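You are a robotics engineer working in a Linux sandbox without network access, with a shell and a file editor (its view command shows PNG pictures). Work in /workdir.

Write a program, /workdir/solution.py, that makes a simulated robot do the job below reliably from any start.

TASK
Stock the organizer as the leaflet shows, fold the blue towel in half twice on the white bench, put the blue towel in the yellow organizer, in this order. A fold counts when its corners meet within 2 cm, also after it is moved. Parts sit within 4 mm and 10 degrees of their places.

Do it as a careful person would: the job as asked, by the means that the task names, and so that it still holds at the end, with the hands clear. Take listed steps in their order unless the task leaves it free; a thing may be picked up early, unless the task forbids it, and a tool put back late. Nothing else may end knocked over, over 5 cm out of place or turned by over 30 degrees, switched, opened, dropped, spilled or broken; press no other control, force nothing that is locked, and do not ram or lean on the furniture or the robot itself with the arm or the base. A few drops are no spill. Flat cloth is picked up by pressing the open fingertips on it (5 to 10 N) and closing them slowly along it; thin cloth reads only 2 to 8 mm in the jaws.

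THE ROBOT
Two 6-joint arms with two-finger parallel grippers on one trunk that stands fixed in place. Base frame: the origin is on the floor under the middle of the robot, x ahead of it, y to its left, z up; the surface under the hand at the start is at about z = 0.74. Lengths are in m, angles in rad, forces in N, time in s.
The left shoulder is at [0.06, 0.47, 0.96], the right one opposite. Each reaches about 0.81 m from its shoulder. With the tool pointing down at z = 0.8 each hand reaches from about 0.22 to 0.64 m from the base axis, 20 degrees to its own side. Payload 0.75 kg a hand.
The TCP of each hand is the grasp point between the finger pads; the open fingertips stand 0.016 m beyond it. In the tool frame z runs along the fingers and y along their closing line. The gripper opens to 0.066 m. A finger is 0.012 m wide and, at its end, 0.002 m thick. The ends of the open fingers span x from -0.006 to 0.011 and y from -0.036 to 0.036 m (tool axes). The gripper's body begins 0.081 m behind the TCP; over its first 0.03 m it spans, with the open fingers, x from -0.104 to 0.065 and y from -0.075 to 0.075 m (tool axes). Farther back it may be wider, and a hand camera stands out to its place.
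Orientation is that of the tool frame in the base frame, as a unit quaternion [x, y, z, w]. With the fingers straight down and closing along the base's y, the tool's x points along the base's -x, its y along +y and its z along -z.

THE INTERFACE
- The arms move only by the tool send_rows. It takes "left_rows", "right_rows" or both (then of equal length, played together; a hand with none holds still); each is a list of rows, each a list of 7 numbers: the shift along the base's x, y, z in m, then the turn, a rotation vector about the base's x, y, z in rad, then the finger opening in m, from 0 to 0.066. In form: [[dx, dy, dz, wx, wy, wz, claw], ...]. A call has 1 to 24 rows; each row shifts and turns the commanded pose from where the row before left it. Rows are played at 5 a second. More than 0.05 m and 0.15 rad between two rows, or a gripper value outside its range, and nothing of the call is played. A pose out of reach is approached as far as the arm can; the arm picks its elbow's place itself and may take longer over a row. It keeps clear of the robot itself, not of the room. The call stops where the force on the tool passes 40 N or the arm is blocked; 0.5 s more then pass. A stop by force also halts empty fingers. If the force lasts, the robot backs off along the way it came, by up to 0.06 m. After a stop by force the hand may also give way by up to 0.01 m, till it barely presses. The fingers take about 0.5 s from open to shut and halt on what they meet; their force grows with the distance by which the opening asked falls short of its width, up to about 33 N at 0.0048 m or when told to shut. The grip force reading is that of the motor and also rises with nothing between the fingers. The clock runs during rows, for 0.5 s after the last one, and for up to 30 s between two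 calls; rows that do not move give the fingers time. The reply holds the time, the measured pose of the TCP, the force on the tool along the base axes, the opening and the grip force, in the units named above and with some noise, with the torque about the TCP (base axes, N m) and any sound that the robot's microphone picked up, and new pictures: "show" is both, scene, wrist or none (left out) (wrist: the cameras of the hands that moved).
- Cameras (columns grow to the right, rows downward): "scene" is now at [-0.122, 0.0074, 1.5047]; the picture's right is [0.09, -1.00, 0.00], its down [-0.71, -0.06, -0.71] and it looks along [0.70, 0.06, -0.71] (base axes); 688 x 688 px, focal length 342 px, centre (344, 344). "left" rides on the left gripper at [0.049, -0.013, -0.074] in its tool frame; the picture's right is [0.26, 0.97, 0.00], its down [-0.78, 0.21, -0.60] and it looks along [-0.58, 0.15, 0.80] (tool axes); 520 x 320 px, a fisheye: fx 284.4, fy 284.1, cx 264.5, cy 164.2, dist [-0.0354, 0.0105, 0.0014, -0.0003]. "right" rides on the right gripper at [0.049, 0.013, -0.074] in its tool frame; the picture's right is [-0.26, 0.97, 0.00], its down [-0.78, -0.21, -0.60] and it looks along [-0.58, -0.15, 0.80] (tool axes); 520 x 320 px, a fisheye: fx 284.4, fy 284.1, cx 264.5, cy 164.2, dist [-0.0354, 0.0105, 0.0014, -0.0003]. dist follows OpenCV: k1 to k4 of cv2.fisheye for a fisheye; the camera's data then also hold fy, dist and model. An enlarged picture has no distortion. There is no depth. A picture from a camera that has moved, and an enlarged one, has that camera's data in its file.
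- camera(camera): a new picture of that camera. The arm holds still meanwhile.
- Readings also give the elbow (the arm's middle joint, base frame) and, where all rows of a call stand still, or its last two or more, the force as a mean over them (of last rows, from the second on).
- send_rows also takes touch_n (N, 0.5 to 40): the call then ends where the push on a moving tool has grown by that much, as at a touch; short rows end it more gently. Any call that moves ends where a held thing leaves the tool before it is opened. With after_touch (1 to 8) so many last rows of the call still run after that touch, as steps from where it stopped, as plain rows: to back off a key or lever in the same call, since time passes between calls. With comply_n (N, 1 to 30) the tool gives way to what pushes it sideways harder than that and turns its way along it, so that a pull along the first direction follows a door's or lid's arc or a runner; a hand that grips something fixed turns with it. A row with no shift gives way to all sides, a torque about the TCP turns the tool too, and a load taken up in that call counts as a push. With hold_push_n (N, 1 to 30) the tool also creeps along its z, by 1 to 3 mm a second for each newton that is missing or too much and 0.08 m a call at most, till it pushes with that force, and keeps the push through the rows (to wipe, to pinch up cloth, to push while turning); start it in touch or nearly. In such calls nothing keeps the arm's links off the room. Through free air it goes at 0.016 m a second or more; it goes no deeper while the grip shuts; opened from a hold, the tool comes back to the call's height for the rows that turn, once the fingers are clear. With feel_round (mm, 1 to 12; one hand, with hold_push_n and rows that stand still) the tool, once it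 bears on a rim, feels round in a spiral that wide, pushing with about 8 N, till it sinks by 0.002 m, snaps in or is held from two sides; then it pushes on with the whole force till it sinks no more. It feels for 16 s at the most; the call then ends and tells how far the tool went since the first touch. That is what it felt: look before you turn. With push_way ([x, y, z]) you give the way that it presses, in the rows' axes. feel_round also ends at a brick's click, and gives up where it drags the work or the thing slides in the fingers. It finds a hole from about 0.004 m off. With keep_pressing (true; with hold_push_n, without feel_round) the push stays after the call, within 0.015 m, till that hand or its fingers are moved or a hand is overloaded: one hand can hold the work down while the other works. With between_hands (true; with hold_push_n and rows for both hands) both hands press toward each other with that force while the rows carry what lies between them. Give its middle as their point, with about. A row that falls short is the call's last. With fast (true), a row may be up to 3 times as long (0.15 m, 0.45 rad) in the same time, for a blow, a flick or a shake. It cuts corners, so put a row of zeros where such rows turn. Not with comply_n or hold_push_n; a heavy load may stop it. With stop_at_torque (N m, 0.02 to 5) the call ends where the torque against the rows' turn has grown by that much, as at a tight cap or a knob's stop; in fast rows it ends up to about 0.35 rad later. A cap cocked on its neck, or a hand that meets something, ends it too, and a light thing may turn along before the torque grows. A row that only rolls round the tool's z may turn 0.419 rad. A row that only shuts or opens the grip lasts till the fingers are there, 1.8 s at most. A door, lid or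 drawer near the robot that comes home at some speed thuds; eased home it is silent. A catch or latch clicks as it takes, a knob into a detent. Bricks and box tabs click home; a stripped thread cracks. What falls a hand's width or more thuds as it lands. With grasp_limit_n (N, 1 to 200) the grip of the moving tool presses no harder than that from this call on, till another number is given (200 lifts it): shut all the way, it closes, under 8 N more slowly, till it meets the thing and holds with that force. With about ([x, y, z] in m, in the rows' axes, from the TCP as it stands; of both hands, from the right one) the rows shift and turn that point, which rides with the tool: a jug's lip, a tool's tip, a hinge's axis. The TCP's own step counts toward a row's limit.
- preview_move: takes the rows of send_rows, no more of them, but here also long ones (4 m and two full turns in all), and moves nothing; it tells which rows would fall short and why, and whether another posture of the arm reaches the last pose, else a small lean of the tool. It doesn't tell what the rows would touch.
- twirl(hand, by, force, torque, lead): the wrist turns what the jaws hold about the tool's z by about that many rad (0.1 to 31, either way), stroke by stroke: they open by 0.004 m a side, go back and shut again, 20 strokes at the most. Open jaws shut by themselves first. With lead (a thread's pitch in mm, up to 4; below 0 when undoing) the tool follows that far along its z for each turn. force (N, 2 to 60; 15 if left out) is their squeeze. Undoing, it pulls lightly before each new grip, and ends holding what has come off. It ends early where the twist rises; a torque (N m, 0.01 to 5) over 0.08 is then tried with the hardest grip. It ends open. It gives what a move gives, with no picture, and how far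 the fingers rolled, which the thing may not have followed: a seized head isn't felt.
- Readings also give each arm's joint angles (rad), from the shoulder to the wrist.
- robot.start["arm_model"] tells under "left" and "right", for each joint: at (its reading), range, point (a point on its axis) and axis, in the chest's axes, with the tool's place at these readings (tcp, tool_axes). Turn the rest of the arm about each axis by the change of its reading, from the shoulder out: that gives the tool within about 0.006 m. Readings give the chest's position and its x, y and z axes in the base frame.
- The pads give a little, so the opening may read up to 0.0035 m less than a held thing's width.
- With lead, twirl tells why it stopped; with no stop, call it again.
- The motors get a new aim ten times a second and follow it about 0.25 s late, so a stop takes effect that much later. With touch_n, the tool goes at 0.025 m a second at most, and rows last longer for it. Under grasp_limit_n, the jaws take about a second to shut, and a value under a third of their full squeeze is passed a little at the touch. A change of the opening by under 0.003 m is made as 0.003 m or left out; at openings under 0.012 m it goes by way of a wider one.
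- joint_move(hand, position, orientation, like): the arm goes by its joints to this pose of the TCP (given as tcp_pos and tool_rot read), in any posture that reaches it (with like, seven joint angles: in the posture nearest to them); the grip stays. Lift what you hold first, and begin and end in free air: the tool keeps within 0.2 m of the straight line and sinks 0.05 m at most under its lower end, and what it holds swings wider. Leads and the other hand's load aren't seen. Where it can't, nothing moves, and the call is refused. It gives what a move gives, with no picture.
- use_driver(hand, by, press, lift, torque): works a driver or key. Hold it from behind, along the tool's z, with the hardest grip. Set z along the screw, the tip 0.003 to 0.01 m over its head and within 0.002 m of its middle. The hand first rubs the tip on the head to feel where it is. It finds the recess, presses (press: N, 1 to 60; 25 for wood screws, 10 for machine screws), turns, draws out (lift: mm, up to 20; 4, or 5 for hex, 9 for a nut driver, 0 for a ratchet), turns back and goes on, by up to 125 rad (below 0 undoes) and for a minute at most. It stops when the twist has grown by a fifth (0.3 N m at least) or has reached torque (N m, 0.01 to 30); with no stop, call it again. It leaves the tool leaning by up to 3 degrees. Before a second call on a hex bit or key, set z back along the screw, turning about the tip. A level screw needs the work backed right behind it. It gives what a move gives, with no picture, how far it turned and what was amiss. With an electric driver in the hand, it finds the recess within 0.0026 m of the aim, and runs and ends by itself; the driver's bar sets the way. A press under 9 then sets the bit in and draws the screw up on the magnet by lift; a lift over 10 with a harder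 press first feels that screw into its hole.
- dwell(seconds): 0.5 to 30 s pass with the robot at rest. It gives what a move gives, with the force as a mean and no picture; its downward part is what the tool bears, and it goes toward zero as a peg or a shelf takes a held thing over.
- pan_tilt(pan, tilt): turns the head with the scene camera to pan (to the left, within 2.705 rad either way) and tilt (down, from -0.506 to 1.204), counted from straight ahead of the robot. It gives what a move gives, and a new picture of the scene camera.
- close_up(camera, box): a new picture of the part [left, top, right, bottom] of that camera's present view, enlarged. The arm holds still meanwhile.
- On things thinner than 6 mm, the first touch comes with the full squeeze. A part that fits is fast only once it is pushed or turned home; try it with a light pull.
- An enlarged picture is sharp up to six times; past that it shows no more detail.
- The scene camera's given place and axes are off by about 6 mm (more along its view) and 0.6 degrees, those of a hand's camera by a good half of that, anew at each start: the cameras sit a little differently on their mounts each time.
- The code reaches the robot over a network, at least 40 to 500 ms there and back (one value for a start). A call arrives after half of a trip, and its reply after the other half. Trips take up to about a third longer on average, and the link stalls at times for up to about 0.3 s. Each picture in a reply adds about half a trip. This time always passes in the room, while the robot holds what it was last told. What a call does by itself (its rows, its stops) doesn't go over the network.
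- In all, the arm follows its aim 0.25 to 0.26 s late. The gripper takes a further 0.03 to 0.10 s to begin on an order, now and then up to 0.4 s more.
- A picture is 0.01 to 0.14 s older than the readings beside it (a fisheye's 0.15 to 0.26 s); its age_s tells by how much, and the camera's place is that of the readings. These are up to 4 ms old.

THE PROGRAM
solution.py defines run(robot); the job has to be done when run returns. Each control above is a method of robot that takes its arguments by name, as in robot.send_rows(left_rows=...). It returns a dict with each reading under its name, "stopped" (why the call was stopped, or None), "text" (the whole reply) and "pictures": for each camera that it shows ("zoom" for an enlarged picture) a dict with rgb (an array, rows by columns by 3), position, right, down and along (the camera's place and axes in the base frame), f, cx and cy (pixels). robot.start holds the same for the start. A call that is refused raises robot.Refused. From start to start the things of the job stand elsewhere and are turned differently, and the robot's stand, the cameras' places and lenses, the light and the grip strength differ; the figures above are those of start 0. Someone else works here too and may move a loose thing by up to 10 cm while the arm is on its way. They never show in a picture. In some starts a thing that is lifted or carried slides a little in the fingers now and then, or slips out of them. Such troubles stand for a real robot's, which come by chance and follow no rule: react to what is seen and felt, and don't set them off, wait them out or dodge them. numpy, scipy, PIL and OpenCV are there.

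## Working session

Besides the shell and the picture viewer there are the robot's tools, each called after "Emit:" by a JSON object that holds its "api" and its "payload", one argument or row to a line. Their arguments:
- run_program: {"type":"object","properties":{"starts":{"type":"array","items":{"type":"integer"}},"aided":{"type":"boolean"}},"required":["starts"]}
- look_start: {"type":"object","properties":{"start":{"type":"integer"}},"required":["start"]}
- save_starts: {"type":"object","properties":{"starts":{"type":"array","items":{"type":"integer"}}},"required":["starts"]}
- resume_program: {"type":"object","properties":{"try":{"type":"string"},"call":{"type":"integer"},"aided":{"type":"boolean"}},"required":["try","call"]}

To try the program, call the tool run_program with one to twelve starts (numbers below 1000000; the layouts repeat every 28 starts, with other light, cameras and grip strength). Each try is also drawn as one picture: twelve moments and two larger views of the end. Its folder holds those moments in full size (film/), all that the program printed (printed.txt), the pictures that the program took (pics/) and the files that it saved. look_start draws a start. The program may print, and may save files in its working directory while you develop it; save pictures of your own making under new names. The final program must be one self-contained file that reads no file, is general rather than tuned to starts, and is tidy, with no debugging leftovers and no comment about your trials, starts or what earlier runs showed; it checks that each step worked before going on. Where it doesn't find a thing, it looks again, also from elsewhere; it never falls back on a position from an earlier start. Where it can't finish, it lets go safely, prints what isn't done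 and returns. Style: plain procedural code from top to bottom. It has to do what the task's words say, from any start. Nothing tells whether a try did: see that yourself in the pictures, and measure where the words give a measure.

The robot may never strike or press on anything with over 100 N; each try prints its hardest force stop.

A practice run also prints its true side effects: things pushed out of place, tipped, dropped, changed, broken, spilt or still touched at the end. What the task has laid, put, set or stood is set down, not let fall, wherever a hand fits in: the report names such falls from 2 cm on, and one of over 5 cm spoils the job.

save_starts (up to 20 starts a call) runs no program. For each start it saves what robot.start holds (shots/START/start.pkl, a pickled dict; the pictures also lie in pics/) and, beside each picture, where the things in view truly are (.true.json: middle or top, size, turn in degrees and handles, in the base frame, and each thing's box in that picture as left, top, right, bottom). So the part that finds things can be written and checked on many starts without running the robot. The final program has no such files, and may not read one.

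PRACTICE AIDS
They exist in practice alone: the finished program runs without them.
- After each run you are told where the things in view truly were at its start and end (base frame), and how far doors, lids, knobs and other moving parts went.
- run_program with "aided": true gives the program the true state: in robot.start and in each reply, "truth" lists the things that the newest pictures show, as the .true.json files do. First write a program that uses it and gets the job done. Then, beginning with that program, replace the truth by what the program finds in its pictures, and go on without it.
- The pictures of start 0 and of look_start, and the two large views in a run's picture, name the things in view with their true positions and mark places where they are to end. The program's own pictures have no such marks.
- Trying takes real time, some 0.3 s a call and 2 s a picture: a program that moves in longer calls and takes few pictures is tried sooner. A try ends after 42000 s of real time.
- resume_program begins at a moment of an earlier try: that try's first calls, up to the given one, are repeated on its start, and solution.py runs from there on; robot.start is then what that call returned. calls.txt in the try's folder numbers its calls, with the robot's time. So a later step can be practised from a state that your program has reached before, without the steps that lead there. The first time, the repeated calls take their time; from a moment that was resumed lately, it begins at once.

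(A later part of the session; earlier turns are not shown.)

```bash
cd /workdir; cat dev/p4_towel.py
```

```text
# ---------------------------------------------------------------- reaching with the fingertips

CLOTH = BENCH + 0.002
ASIDE = {'left': (np.array([0.3, 0.58, 0.92]), tool(0.3)), 'right': (np.array([0.3, -0.26, 0.97]), tool(0.3))}


def low_tip(axes):
    """The lowest point of the fingertips, in the tool's axes."""
    return np.stack(np.broadcast_arrays(0.002 + 0.006 * np.clip(-axes[..., 2, 0] / 0.1, -1, 1), 0, TIP), -1)


def reaching(hand, point, yaw, toward=None, least=0.0, most=1.2, tip=None):
    """The pose with the fingertips at a point that leans toward a heading as little as the reach allows, or None."""
    toward = bearing(point - SHOULDER[hand]) if toward is None else toward
    axes = rot_z(toward) @ rot_y(-np.arange(least, most, 0.02)) @ rot_z(yaw - toward) @ DOWN
    positions = point - np.einsum('nij,nj->ni', axes, low_tip(axes) if tip is None else tip + 0 * axes[:, 0])
    fine = reaches(hand, positions, axes) & reaches(hand, positions - 0.008 * UP, axes)
    return (positions[np.argmax(fine)], axes[np.argmax(fine)]) if fine.any() else None


def level_tips(hand, point, yaw):
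    """As reaching, with both fingertips at the same height."""
    outward = heading(yaw) @ (point - SHOULDER[hand])[:2] > 0
    return reaching(hand, point, yaw, yaw if outward else yaw + np.pi, most=0.8 if outward else 0.5)


def within_reach(hand, points):
    return (0.2 < norm(points - SHOULDER[hand][:2])) & (norm(points - SHOULDER[hand][:2]) < 0.655)


def stand_aside(robot):
    """Takes the empty hands out of the scene camera's view of the towel."""
    paths = {}
    for hand in ARM:
        position, axes = tcp(hand)
        if norm(position - ASIDE[hand][0]) > 0.03 and 'tip' not in ARM[hand]:
            clear = position + max(0.9 - position[2], 0) * (UP - 0.5 * axes[:, 2] * [1, 1, 0]), axes
            paths[hand] = line(hand, (position, axes), clear, 0.048) + line(hand, clear, ASIDE[hand], 0.048)
    if paths:
        follow(robot, paths)


# ---------------------------------------------------------------- sliding the organizer

def room_at(points):
    """How far points are inside the free part of the bench."""
    return np.min([bench_margin(points), organizer_gap(points), leaflet_gap(points)], axis=0)


def leaflet_gap(points):
    behind, aside = np.moveaxis((points[..., :2] - LEAFLET['pose'][:2]) @ rot_z(LEAFLET['pose'][2])[:2, :2], -1, 0)
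    return np.maximum(-behind, np.abs(aside) - 0.21)


def organizer_corners():
    return on_organizer(HALF_ORGANIZER * [[1, 1], [-1, -1], [1, -1], [-1, 1]], BENCH)[:, :2]


def organizer_weight():
    """The stocked organizer's centre of mass."""
    seated = in_state('seated')
    masses = np.array([0.5] + [140 * nipple['radius'] * nipple['length'] for nipple in seated])
    return on_organizer(masses @ ([(-0.035, 0)] + [nipple['place'] for nipple in seated]) / masses.sum(), BENCH)[:2]


def slide_organizer(robot, shift):
    """Pushes the organizer with the open fingertips, one on each side of its centre of mass, as far as the arm reaches."""
    hand, way, pose = 'left' if shift[1] < 0 else 'right', unit(shift), ORGANIZER['pose']
    behind = organizer_weight() - np.outer(np.arange(0, 0.4, 0.001), way)
    local = in_organizer(behind[np.argmax(organizer_gap(behind) > 0)])
    face = np.argmax(np.abs(local) - HALF_ORGANIZER)
    local[1 - face] = np.clip(local[1 - face], 0.042 - HALF_ORGANIZER[1 - face], HALF_ORGANIZER[1 - face] - 0.042)
    touch, yaw = on_organizer(local, BENCH + 0.006), pose[2] + face * np.pi / 2 + np.pi * (local[face] > 0)
    path = []
    for gone in np.linspace(-0.022, norm(shift) - 0.004, int(norm(shift) / 0.018) + 3):
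        pushing = reaching(hand, touch + at(gone * way, 0), yaw, yaw, 0.5, 0.85)
        corners = organizer_corners() + max(gone, 0) * way
        if pushing is None or leaflet_gap(corners).min() < 0.015 or bench_margin(corners).min() < -0.03:
            break
        path.append(pushing)
    if len(path) > 1:
        travel(robot, hand, path[0], height_map(), grip=OPEN)
        follow(robot, {hand: path}, show='both')
        log('  pushed', hand, mm(tcp(hand)[0] - path[0][0]), mm(tcp(hand)[0] - path[-1][0]), ARM[hand]['force'])
        position, axes = tcp(hand)
        move(robot, hand, position - at(0.015 * way, -0.005), axes)
    stand_aside(robot)
    found = find_organizer(scene_look(robot, pose[:2] + shift, 0.32))
    if found is None:
        raise GiveUp('the organizer is not to be seen')
    log('  slid', mm(found[:2] - pose[:2]), 'of', mm(shift), 'turn %.1f' % np.degrees(wrap(found[2] - pose[2])))
    place_organizer(found)


# ---------------------------------------------------------------- seeing the towel

SIDES = np.array([0.333, 0.297])
TOWEL = {'middle': np.array([0.5, 0.3])}


def is_blue(rgb):
    colour = cv2.GaussianBlur(rgb.astype(np.float32), (0, 0), 0.7)
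    return (colour[..., 2] > 1.25 * colour[..., 0] + 4) & (colour[..., 2] > 1.05 * colour[..., 1])


def cross(a, b):
    return a[..., 0] * b[..., 1] - a[..., 1] * b[..., 0]


def area_of(outline):
    return cross(outline, np.roll(outline, -1, 0)).sum() / 2


def centre_of(outline):
    ahead = np.roll(outline, -1, 0)
    return cross(outline, ahead) @ (outline + ahead) / (6 * area_of(outline))


def towel_outline(camera):
    """The outline of the towel on the bench, counterclockwise in steps of 2 mm."""
    grid = level_grid((0.55, 0.3), 0.56, 0.001, CLOTH)[180:-180]
    blue = is_blue(sample(camera, grid)) & (grid[..., :2] @ TOP['inward'][1] > TOP['edges'][1])
    blue = cv2.morphologyEx(blue.astype(np.uint8), cv2.MORPH_CLOSE, np.ones((3, 3)))
    contours = cv2.findContours(blue, cv2.RETR_EXTERNAL, cv2.CHAIN_APPROX_NONE)[0]
    contour = max(contours, key=cv2.contourArea, default=None)
    if contour is None or cv2.contourArea(contour) < 4000:
        return None
    points = grid[contour[:, 0, 1], contour[:, 0, 0], :2]
    points = (np.roll(points, 1, 0) + points + np.roll(points, -1, 0)) / 3
    if area_of(points) < 0:
        points = points[::-1]
    along = np.r_[0, np.cumsum(norm(np.diff(points, axis=0)))]
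    return np.column_stack([np.interp(np.arange(0, along[-1], 0.002), along, points[:, k]) for k in (0, 1)])


def outline_corners(outline):
    """The points of the outline that can be taken between the fingers, with how much each is like a true corner."""
    ahead, behind = np.roll(outline, -14, 0) - outline, np.roll(outline, 14, 0) - outline
    angles = np.arctan2(cross(ahead, behind), (ahead * behind).sum(1)) % (2 * np.pi)
    found = []
    for index in np.argsort(angles):
        if angles[index] > 2.45:
            break
        if any(norm(outline[index] - other['point']) < 0.04 for other in found):
            continue
        straight = []
        for way in (1, -1):
            side = outline[(index + way * np.arange(2, 160)) % len(outline)]
            lengths = [n for n in range(8, 158, 6) if np.abs(cross(side[:n] - side[0], unit(side[n] - side[0]))).max() < 0.004]
            straight.append(0.002 * max(lengths, default=4))
        square = np.exp(-((angles[index] - np.pi / 2) / 0.6) ** 2)
        found.append({'point': outline[index], 'inward': unit(unit(ahead[index]) + unit(behind[index])),
                      'angle': angles[index], 'straight': straight,
                      'quality': square * (0.4 + 0.3 * sum(min(length / 0.15, 1) for length in straight))})
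    return found


def look_at_towel(robot):
    """Returns the scene camera's view of the towel and the towel's outline."""
    stand_aside(robot)
    middle = at(TOWEL['middle'], CLOTH)
    for half in (0.25, 0.36, 0.5):
        camera = scene_zoom(robot, middle, half)
        outline = towel_outline(camera)
        if outline is not None:
            middle = at(centre_of(outline), CLOTH)
            pixels = project(camera, np.column_stack([outline, np.full(len(outline), CLOTH)]))
            if pixels.min() > 4 and (pixels.max(0) < np.subtract(camera['rgb'].shape[1::-1], 5)).all():
                TOWEL['middle'] = middle[:2]
                return camera, outline
    raise GiveUp('the towel is not to be seen')


def corner_in(camera, point, inward, within=0.03):
    """The towel's corner near a point, as a camera shows it, or None."""
    grid = level_grid(point, within, 0.0005, CLOTH)
    blue = cv2.morphologyEx(is_blue(sample(camera, grid)).astype(np.uint8), cv2.MORPH_OPEN, np.ones((3, 3)))
    points = grid[blue > 0, :2]
    if len(points) < 200:
        return None
    depth = (points - point) @ inward + 0.15 * np.abs(cross(points - point, inward))
    return points[depth < depth.min() + 0.001].mean(0)


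# ---------------------------------------------------------------- handling cloth

def tips(hand):
    return point_of(hand, ARM[hand]['tip'])


def holds_cloth(hand):
    return ARM[hand]['width'] > 0.0008


def nip_yaw(hand, corner, turn, across=False):
    """The yaw for taking a corner that is then turned by so much: closing along its middle line or across it, as near as reach allows."""
    outward, options = bearing(corner['point'] - SHOULDER[hand][:2]), []
    for skew in (0, 0.25, -0.25, 0.5, -0.5, 0.75, -0.75):
        for half in (0, np.pi):
            yaw = outward + wrap(bearing(corner['inward']) + np.pi / 2 * (not across) + skew + half - outward)
            pose = level_tips(hand, at(corner['point'], CLOTH), yaw)
            if pose is not None:
                twist = max(abs(yaw - outward), abs(yaw + turn - outward))
                options.append((np.arccos(min(-pose[1][2, 2], 1)) + 0.5 * abs(skew) + 0.1 * twist + 3 * max(twist - 2.3, 0), yaw))
    return min(options, default=(0, None))[1]


def close_on_cloth(robot, hand, position, axes, opening):
    """Presses the open fingertips down and closes them slowly. Tells whether they hold cloth."""
    ARM[hand]['tip'] = low_tip(axes)
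    move(robot, hand, position + 0.01 * UP, axes, 0.02, grip=opening)
    move(robot, hand, position - at(0.5 * (tcp(hand)[0] - position), 0.004), axes, 0.007)
    log('    down', mm(tcp(hand)[0] - position))
    hold_still(robot, hand, [opening] + list(np.linspace(opening, 0, int(opening / 0.013) + 2)), hold_push_n=7)
    ARM[hand]['slack'][1] = 1
    move(robot, hand, at(tcp(hand)[0], position[2] + 0.012), axes, 0.008, grip=0, show='wrist')
    log('    closed', hand, ARM[hand]['width'], nearest_true(tips(hand)))
    if not holds_cloth(hand):
        let_go(robot, [hand])
    return 'tip' in ARM[hand]


def hover(robot, hand, position, axes, opening):
    start = tcp(hand)
    over = [(at(position, 0.87) - 0.03 * axes[:, 2] * [1, 1, 0], axes)] * bool(norm((start[0] - position)[:2]) > 0.05)
    picture = move_through(robot, hand, over + [(position + 0.04 * UP, axes)], 0.048, grip=opening, show='wrist')['pictures'][hand]
    return hand_camera(picture, hand, ARM[hand]['read'], ARM[hand]['error'])


def nip(robot, hand, corner, turn):
    """Takes a corner by its tip, with one finger on the cloth and the other pressed on the bench just outside it."""
    point, inward, yaw = corner['point'], corner['inward'], nip_yaw(hand, corner, turn)
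    if yaw is None:
        return False
    side = np.sign(heading(yaw + np.pi / 2) @ inward)
    way = side * heading(yaw + np.pi / 2)
    for _ in range(4):
        bite, gap, roll = nip_choice()
        opening = bite + gap
        pose = level_tips(hand, at(point + bite * inward - opening / 2 * way, CLOTH), yaw)
        seen = None if pose is None else corner_in(hover(robot, hand, *pose, opening), point, inward)
        if seen is None:
            break
        log('   nip', hand, bite, gap, roll, 'seen', mm(seen - point), 'skew %.2f lean %.2f' % (np.arccos(min(way @ inward, 1)), np.arccos(min(-pose[1][2, 2], 1))), nearest_true(at(seen, CLOTH)))
        axes = rot(side * roll * at(heading(yaw), 0)) @ pose[1]
        position = pose[0] + at(seen - point, 0) + (pose[1] - axes) @ low_tip(axes)
        if close_on_cloth(robot, hand, position, axes, opening):
            ARM[hand]['yaw'] = yaw
            return True
        point = seen
    return False


def pinch(robot, hand, corner, turn, inset=0.024):
    """Takes a corner with a finger on either side of it."""
    yaw = nip_yaw(hand, corner, turn, across=True)
    pose = None if yaw is None else level_tips(hand, at(corner['point'] + inset * corner['inward'], CLOTH), yaw)
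    if pose is None:
        return False
    hover(robot, hand, *pose, OPEN)
    ARM[hand]['yaw'] = yaw
    return close_on_cloth(robot, hand, *pose, OPEN)


def let_go(robot, hands, opening=0.022):
    send(robot, {hand: [ARM[hand]['read']] * 2 for hand in hands}, {hand: [opening] for hand in hands})
    follow(robot, {hand: line(hand, tcp(hand), (tcp(hand)[0] + 0.04 * UP, tcp(hand)[1]), 0.02) for hand in hands})
    for hand in hands:
        ARM[hand].pop('tip', None)


def lead_cloth(robot, ways, step=0.03, **options):
    """Leads the held cloth through each hand's points (x, y, z, yaw). Tells whether all of them still hold it."""
    ways = {hand: np.vstack([np.r_[tips(hand), ARM[hand]['yaw']], way]) for hand, way in ways.items()}
    lengths = np.max([norm(np.diff(way, axis=0) * [1, 1, 1, 0.2]) for way in ways.values()], axis=0)
    along = np.r_[0, np.cumsum(lengths + 1e-6)]
    shares, paths = np.linspace(0, along[-1], int(along[-1] / step) + 2)[1:], {}
    for hand, way in ways.items():
        paths[hand] = [tcp(hand)]
        for point in np.column_stack([np.interp(shares, along, column) for column in way.T]):
            paths[hand].append(reaching(hand, point[:3], point[3], tip=ARM[hand]['tip']) or log('    OUT OF REACH', hand, point) or paths[hand][-1])
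        ARM[hand]['yaw'] = way[-1, 3]
    follow(robot, {hand: path[1:] for hand, path in paths.items()}, **options)
    return all(holds_cloth(hand) for hand in ways)


# ---------------------------------------------------------------- pulling the towel open

def trail(body, way, lengths):
    """A flat thing is dragged by a point, its middle lying at body from there. Returns its turn and its travel."""
    arm = 1.2 * norm(body)
    before = wrap(bearing(-body) - way)
    after = 2 * np.arctan(np.tan(before / 2) * np.exp(-lengths / arm))
    travel = lengths + arm * np.log(np.cos(before / 2) ** 2 / np.cos(after / 2) ** 2)
    return after - before, travel


def possible_drags(hull, centre, corner):
    """For each drag by this corner that the room allows: its end, the towel's turn and the towel's travel."""
    point, lengths, drags = corner['point'], np.arange(0.04, 0.5, 0.025), []
    if not within_reach('left', point) or organizer_gap(point) < 0.04 or room_at(point) < 0.01:
        return drags
    least = min(room_at(hull).min() - 0.02, 0.0)
    for way in bearing(point - centre) + np.radians(np.arange(-90, 91, 10)):
        turns, travels = trail(centre - point, way, lengths)
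        ends = point + lengths[:, None] * heading(way)
        hulls = ends[:, None] + (hull - point) @ np.swapaxes(rot_z(turns), 1, 2)[:, :2, :2]
        fine = (room_at(hulls).min(1) > least) & (room_at(ends) > 0.04) & within_reach('left', ends) & (organizer_gap(ends) > 0.06)
        for k in range(np.argmin(np.r_[fine, False])):
            drags.append({'corner': corner, 'end': ends[k], 'turn': turns[k], 'travel': travels[k], 'way': way,
                          'hull': hulls[k], 'body': centre - point})
    return drags


def carried(drag, points):
    return drag['end'] + (points - drag['corner']['point']) @ rot_z(drag['turn'])[:2, :2].T


def plan_drag(outline, history):
    """The drag that pulls out the most cloth or brings a corner to the right hand, also counting the next one."""
    hull = cv2.approxPolyDP(cv2.convexHull(outline.astype(np.float32)), 0.006, True)[:, 0].astype(float)
    centre, corners = centre_of(outline), outline_corners(outline)
    for corner in corners:
        out = unit(corner['point'] - centre)
        corner['short'] = max(norm(SIDES) - np.ptp(hull @ out), 0)
        corner['fresh'] = 1 / (1 + 3 * sum(weight * max(out @ way, 0) ** 4 for way, weight in history))

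    def gain(drag):
        corner, beyond = drag['corner'], norm(drag['end'] - SHOULDER['right'][:2]) - 0.6
        spread = corner['fresh'] * min(drag['travel'], 1.6 * corner['short'] + 0.02, 0.28)
        return corner['quality'] * (spread + 0.25 * ramp(beyond, 0.045, 0)) * (1 - 0.25 * abs(drag['turn']))

    best = (0, None)
    for corner in corners:
        drags = sorted(possible_drags(hull, centre, corner), key=lambda drag: -gain(drag))
        for drag in drags[:6] + drags[6::12]:
            later = [0]
            for other in corners:
                if other is not corner and other['quality'] > 0.3 * max(c['quality'] for c in corners):
                    moved = dict(other, point=carried(drag, other['point']))
                    later += map(gain, possible_drags(drag['hull'], carried(drag, centre), moved))
            score = gain(drag) + 0.3 * max(later) + 0.1 * min(room_at(drag['hull']).min(), 0)
            if score > best[0]:
                best = (score, drag)
    return best[1]


def drag_towel(robot, drag):
    corner = drag['corner']
    if not nip(robot, 'left', corner, drag['turn']) and not pinch(robot, 'left', corner, drag['turn']):
        return False
    start, way = tips('left')[:2], []
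    length = norm(drag['end'] - start)
    for gone in np.linspace(0, length, 8)[1:]:
        turn = trail(drag['body'], drag['way'], gone)[0]
        way.append([*(start + gone * unit(drag['end'] - start)), CLOTH + min(0.014, 0.004 + 0.2 * (length - gone)), ARM['left']['yaw'] + turn])
    lead_cloth(robot, {'left': way})
    let_go(robot, ['left'])
    TOWEL['middle'] = carried(drag, corner['point'] + drag['body'])
    return True
```

```bash
cd /workdir; cat dev/e11.py dev/x_towel.py dev/x_dev.py dev/b.sh
```

```text
def true_index(c):
    d = norm(tc()[:, :2] - c['point']); return np.argmin(d) if d.min() < 0.018 else None
def turn_for(P, Q): return wrap(np.pi / 2 - bearing(Q['point'] - P['point']))
def pick_pair(outline):
    C = [c for c in outline_corners(outline) if true_index(c) is not None and room_at(c['point']) > 0.012]; best = (0, None, None)
    for P in C:
        for Q in C:
            if (true_index(P) - true_index(Q)) % 2 and norm(P['point'] - Q['point']) > 0.2 and organizer_gap(P['point']) > 0.035 and abs(turn_for(P, Q)) < 1.8 and \
               nip_yaw('right', P, turn_for(P, Q)) is not None and nip_yaw('left', Q, turn_for(P, Q)) is not None:
                sc = P['quality'] * Q['quality'] * (1 - 0.2 * abs(turn_for(P, Q)))
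                if sc > best[0]: best = (sc, P, Q)
    return best[1:]
def wide(robot, tag, z=0.9):
    cam = scene_zoom(robot, np.array([TOP['edges'][0] + 0.12, organizer_corners()[:, 1].max() + 0.24, z]), 0.27); dump(cam, tag); log('  ', tag, mm(tc()), [ARM[h]['width'] for h in ARM]); return cam
def fold_one(robot, P, Q):
    turn = turn_for(P, Q); i, j = true_index(P), true_index(Q); li, lj = (2 * i - j) % 4, (2 * j - i) % 4
    W, H = SIDES if {i, j} in ({0, 1}, {2, 3}) else SIDES[::-1]
    if not nip(robot, 'right', P, turn): return False
    if not nip(robot, 'left', Q, turn): let_go(robot, ['right']); return False
    n, yr = TOP['edges'][0], max(organizer_corners()[:, 1].max() + 0.075, -0.06); ym = yr + 0.16
    yaw = {h: ARM[h]['yaw'] + turn for h in ARM}
    def both(pts, w, **o): return lead_cloth(robot, {h: [[x, ym + SIDE[h] * w / 2, BENCH + z, yaw[h]] for x, z in pts] for h in ARM}, **o)
    lead_cloth(robot, {h: [[*tips(h)[:2], BENCH + 0.08, ARM[h]['yaw']]] for h in ARM})
    ok = both([(n + 0.05, 0.36)], 0.26, step=0.04); robot.dwell(seconds=1); wide(robot, 'curtain')
    d = norm(tc()[i] - tc()[li]); log('  side', mm([d, norm(tc()[j] - tc()[lj]), norm(tc()[i] - tc()[j])]), 'assumed', W, H)
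    if d > 0.31 and H < 0.31 or 0.275 < d < 0.3 and H > 0.31 and 0.275 < norm(tc()[j] - tc()[lj]) < 0.3: W, H = H, W; log('  SWAP')
    w = W - 0.016
    ok = ok and both([(n + 0.04, H + 0.01)], w); wide(robot, 'taut'); log('  force', ARM['left']['force'], ARM['right']['force'], mm(norm(tips('left') - tips('right'))))
    ok = ok and both([(n + 0.10, H - 0.03), (n + 0.19, H - 0.09), (n + 0.26, H - 0.155)], w, show='wrist'); wide(robot, 'half', 0.8)
    if not ok: log('LOST'); let_go(robot, list(ARM)); return False
    def over(dx, z, **o):
        L = {'right': tc()[li], 'left': tc()[lj]}; e = unit((L['left'] - L['right'])[:2]); f = np.array([e[1], -e[0]]); mid = (L['left'] + L['right'])[:2] / 2
        lead_cloth(robot, {h: [[*(mid + SIDE[h] * w / 2 * e + dx * f), BENCH + z, yaw[h]]] for h in ARM}, **o)
    over(0.09, 0.11); wide(robot, 'back', 0.78)
    over(0.025, 0.04, show='wrist'); wide(robot, 'low', 0.76)
    over(0.003, 0.008, step=0.015, show='wrist'); log('  down', mm(tips('right') - tc()[li]), mm(tips('left') - tc()[lj]))
    let_go(robot, list(ARM))
    cam, outline = look_at_towel(robot); T = tc(); g = [T[i] - T[li], T[j] - T[lj]]; snap(cam, 'F1 %d,%d' % tuple(mm(norm(np.array(g))))); log('FOLD1', mm(g), {k: v for k, v in TRUTH['blue towel'].items() if k not in ('own_corners', 'box', 'corners', 'name')})
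    return max(norm(np.array(g))) < 0.04 and TRUTH['blue towel']['lies_open'] > 0.42 and (outline, li, lj)
def box_of(outline):
    B = cv2.boxPoints(cv2.minAreaRect(outline.astype(np.float32))).astype(float); m = B.mean(0)
    return [B[np.argmax((B - m) @ d)] for d in ((-1, -0.6), (-1, 0.6), (1, 0.6), (1, -0.6))]
def fold_two(robot, outline, li, lj):
    NR, NL, FL, FR = box_of(outline); u = unit(NR - NL); L = norm(NR - NL); share = RS.choice([0.35, 0.5]); log('FOLD2 share', share)
    a = NL + share * (FL - NL); near = outline[np.abs(cross(outline - a, u)) < 0.004]; a, b = near[np.argmin(near @ u)], near[np.argmax(near @ u)]
    global nip_choice
    old = nip_choice; nip_choice = lambda: (RS.choice([0.024, 0.03]), 0.008, RS.choice([0.06, 0.12]))
    got = nip(robot, 'left', {'point': a, 'inward': u}, 0); nip_choice = old
    if not got: return False
    ref, yaw, k = None, ARM['left']['yaw'], L / 0.297; start = R0[0]
    for dx, z, st in ((0.23, 0.07, 0.03), (0.148, 0.14, 0.03), (0.06, 0.11, 0.03), (0.018, 0.05, 0.03), (0.004, 0.012, 0.015)):
        goal = b + (tc()[li] - start[li])[:2] - dx * k * u
        lead_cloth(robot, {'left': [[*goal, BENCH + z * k, yaw]]}, step=st); wide(robot, 'f2', 0.78)
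    let_go(robot, ['left']); cam, outline = look_at_towel(robot); T = tc(); g = norm(T[:, None] - T).max(); snap(cam, 'F2 %d' % mm(g)[0]); log('FOLD2', mm(T - T[li]), {k: v for k, v in TRUTH['blue towel'].items() if k not in ('own_corners', 'box', 'corners', 'name')})
    return g < 0.06 and outline
def transfer(robot, outline):
    NR, NL, FL, FR = box_of(outline); mid = (NR + FL) / 2; inward = unit(mid - NR); point = outline[np.argmin(outline @ inward)]
    turn = wrap(4 * (ORGANIZER['pose'][2] - bearing(FR - NR))) / 4
    if not any(pinch(robot, 'right', {'point': point, 'inward': inward}, turn, 0.028) for _ in range(2)): return
    yaw = ARM['right']['yaw']; tray = on_organizer([0.055, 0], 0)[:2]; way = rot_z(turn)[:2, :2] @ inward; arm = norm(mid - tips('right')[:2]); log('  arm', arm)
    lead_cloth(robot, {'right': [[*(tips('right')[:2] + 0.05 * inward), BENCH + 0.09, yaw], [*(mid + 0.03 * inward), BENCH + 0.26, yaw]]}); wide(robot, 'carry')
    lead_cloth(robot, {'right': [[*(tray + 0.07 * way), BENCH + 0.26, yaw + turn], [*(tray + 0.07 * way), BENCH + 0.2, yaw + turn]]})
    lead_cloth(robot, {'right': [[*(tray + 0.02 * way), BENCH + 0.14, yaw + turn], [*(tray - 0.05 * way), BENCH + 0.07, yaw + turn], [*(tray - arm * way), FLOOR + 0.008, yaw + turn]]}, step=0.02)
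    let_go(robot, ['right'], 0.04); stand_aside(robot); follow(robot, {'right': line('right', tcp('right'), parked('right'), 0.048)})
    cam = scene_zoom(robot, at(tray, 0.75), 0.3); T = tc(); snap(cam, 'T %d' % mm(norm(T[:, None] - T).max())[0], mid=(0.54, -0.1)); log('PUT', mm(T - T[0]), TRUTH['blue towel'])
R0 = [None]
def run(robot):
    begin(robot); LIMIT[0] = 220
    try:
        look_over_bench(robot); home = ORGANIZER['pose'].copy()
        slide_organizer(robot, np.array([0, -0.135 - organizer_corners()[:, 1].max()]))
        history = []
        for _ in range(12):
            cam, outline = look_at_towel(robot); learn_offset(outline); P, Q = pick_pair(outline)
            if P is not None:
                snap(cam, 'pair', [(P['point'], Q['point'])]); done = fold_one(robot, P, Q); history = []
                if done:
                    R0[0] = tc(); out = fold_two(robot, *done)
                    if out is not False: transfer(robot, out)
                    break
                continue
            drag = plan_drag(outline, history)
            if drag is None: snap(cam, 'none'); break
            snap(cam, 'drag', [(drag['corner']['point'], drag['end'])]); ok = drag_towel(robot, drag)
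            history = [(rot_z(drag['turn'] * ok)[:2, :2] @ way, 0.6 * weight) for way, weight in history + [(-unit(drag['body']), 1.6)]]
    except GiveUp as e: log('GIVEUP', e)

def mm(v, d=0): return ((np.asarray(v) * 1e3).round(d) if d else (np.asarray(v) * 1e3).round().astype(int)).ravel().tolist()
OFFS = []
def tc(): return corners() + (at(np.median(OFFS, 0), 0) if OFFS else 0)
def learn_offset(outline):
    C = outline_corners(outline)
    for p in corners():
        c = min(C, key=lambda c: norm(c['point'] - p[:2]))
        if p[2] < 0.7425 and abs(c['angle'] - 1.57) < 0.3 and norm(c['point'] - p[:2]) < 0.018: OFFS.append(c['point'] - 0.001 * c['inward'] - p[:2])
def nearest_true(p):
    if 'blue towel' not in TRUTH: return ''
    k = np.argmin(norm(tc() - p)); return 'c%d%s' % (k, mm(tc()[k] - p))
RS = np.random.RandomState(os.getpid())
def nip_choice(): return RS.choice([0.018, 0.024, 0.03]), RS.choice([0.005, 0.012]), RS.choice([0, 0.05, 0.1])
def snap(cam,tag,arrows=(),mid=(0.54,0.22),half=0.36):
    g=level_grid(mid,half,0.001,0.743); im=sample(cam,g)[::-1,::-1,::-1].copy()
    px=lambda q:(int((mid[1]+half-q[1])*1e3),int((mid[0]+half-q[0])*1e3))
    for k,p in enumerate(tc()):
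        u=px(on_level(cam['pos'],unit(p-cam['pos']),0.743))
        cv2.circle(im,u,3,(0,0,255),1); cv2.putText(im,'%d:%d'%(k,round((p[2]-0.74)*1e3)),(u[0]+5,u[1]),0,0.7,(0,0,255),2)
    for a,b in arrows: cv2.arrowedLine(im,px(a),px(b),(0,160,0),2,tipLength=0.08)
    cv2.putText(im,'s%d.%d %s %.2f'%(start_no(),SHOT[0],tag,TRUTH['blue towel']['lies_open']),(5,36),0,1.2,(0,100,0),3)
    cv2.imwrite('top%02d.png'%SHOT[0],im); dump(cam,tag,'top%02d.pkl'%SHOT[0]); SHOT[0]+=1
    log('TOP',SHOT[0]-1,tag,TRUTH['blue towel']['lies_open'],mm(tc()))
def dump(cam,tag,fn=None):
    if fn is None: fn='w%03d_%s.pkl'%(KEPT[0],tag); KEPT[0]+=1
    pickle.dump(dict(cam=cam,tag=tag,truth=TRUTH['blue towel'],tc=tc(),top=dict(TOP),org=dict(ORGANIZER),leaf=dict(LEAFLET),pose={h:tcp(h) for h in ARM},tips={h:tips(h) for h in ARM if 'tip' in ARM[h]}),open(fn,'wb'))

import pickle, os, time, json
LOG=[]; TRUTH={}
_note=note
def note(reply):
    if reply.get('truth'):
        for t in reply['truth']:
            if 'nipple' not in t['name'] and 'centre' in t: TRUTH[t['name']]=t
        TRUTH['all']=reply['truth']
    if 'time' in reply: TRUTH['time']=reply['time']
    return _note(reply)
def log(*a):
    with open('log.txt','a') as f: print('%.0f'%TRUTH.get('time',0),*a,file=f)
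np.set_printoptions(precision=4,suppress=True,linewidth=200)
def start_no(): return int(os.getcwd().split('start')[-1].split('_')[0])
def cached_calibrate(robot):
    note(robot.start); fn='/workdir/cache/cal%d.pkl'%start_no()
    if os.path.exists(fn):
        follow(robot, {hand: line(hand, tcp(hand), parked(hand), 0.045) for hand in ARM})
        pic = note(robot.pan_tilt(pan=0.08, tilt=0.85))['pictures']['scene']
        A,S,V=pickle.load(open(fn,'rb')); SCENE.update(S); SCENE['picture']=pic
        for h in ARM: ARM[h]['error']=A[h]['error']; ARM[h]['fingers']=A[h]['fingers']
        return V
    t0=time.time(); V=calibrate(robot); log('cal',time.time()-t0,[len(V[h]) for h in V],SCENE['error'],[ARM[h]['error'] for h in ARM])
    pickle.dump((ARM,SCENE,V),open(fn,'wb')); pickle.dump(TRUTH,open(fn.replace('cal','truth'),'wb'))
    follow(robot, {hand: line(hand, tcp(hand), (tcp(hand)[0]+[0,0,0.1],tool(0)), 0.045) for hand in ARM})
    follow(robot, {hand: line(hand, tcp(hand), parked(hand), 0.045) for hand in ARM})
    return V
def corners(): return np.array(TRUTH['blue towel']['own_corners'])

_send=send
def send(robot,commands,grips,**o):
    r=_send(robot,commands,grips,**o)
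    if r['stopped']: log('  STOP',r['stopped'][:90])
    return r
SHOT=[0]
def truth_box():
    o=TRUTH['yellow organizer']; a=np.radians(o['yaw']+90)
    return {'middle':np.array(o['centre'][:2]),'yaw':a}
KEPT=[0]
def keep(tag,hand,view,nipple,held=None):
    cam={k:v for k,v in view.items() if k not in('colour','classes')}
    pickle.dump(dict(tag=tag,hand=hand,cam=cam,mount=ARM[hand]['camera']|{'rgb':None},pose=tcp(hand),width=ARM[hand]['width'],k=NIPPLES.index(nipple) if False else [n is nipple for n in NIPPLES].index(True),held=held,nipples=[dict(n) for n in NIPPLES],org=ORGANIZER['pose'],white=dict(WHITE),truth=TRUTH.get('all')),open('k%03d_%s.pkl'%(KEPT[0],tag),'wb')); KEPT[0]+=1
def log_truth():
    out=[]
    for n in NIPPLES:
        T=[t for t in TRUTH.get('all',[]) if t['name'].startswith(n['kind']) and abs(t['size'][2]-n['length'])<0.003]
        out.append(n['state'][:2]+(':%d/%d'%(1e3*norm(np.array(T[0]['centre'])-n['middle']),T[0]['tilt']) if T and n['middle'] is not None else ''))
    log('TRUTH',*out)
def begin(robot):
    V = cached_calibrate(robot)
    for h in ARM: ARM[h]['camera'] = mounted(hand_view(robot, h), tcp(h))
    WHITE.update(scene=white_of(SCENE['bench']), left=white_of(V['left']), right=white_of(V['right']))
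    find_bench([read_view(c, 'scene') for c in SCENE['bench']])
    H = cv2.dilate(ARM['right']['fingers'].astype(np.uint8), np.ones((5, 5)))
    return [read_view(c, 'right', H) for c in V['right']]
def keep_views(views):
    pickle.dump(dict(views=[{k:v for k,v in w.items() if k not in('colour','classes')}|{'seen':w['colour'][...,3]>0.5} for w in views],nipples=[dict(n) for n in NIPPLES],org=ORGANIZER['pose'],white=dict(WHITE),top=dict(TOP),truth=TRUTH.get('all')),open('s%03d.pkl'%KEPT[0],'wb'))
def experiment(robot): pass
LIMIT=[1e9]
_follow=follow
def follow(robot,paths,grip=None,**o):
    if TRUTH.get('time',0)>LIMIT[0]: LIMIT[0]=1e9; raise GiveUp('time limit')
    return _follow(robot,paths,grip,**o)
#!/bin/bash
# b.sh expfile : build solution.py from the parts + dev helpers + experiment
cd /workdir; cat dev/p[0-8]_*.py dev/x_*.py dev/$1 > solution.py
```

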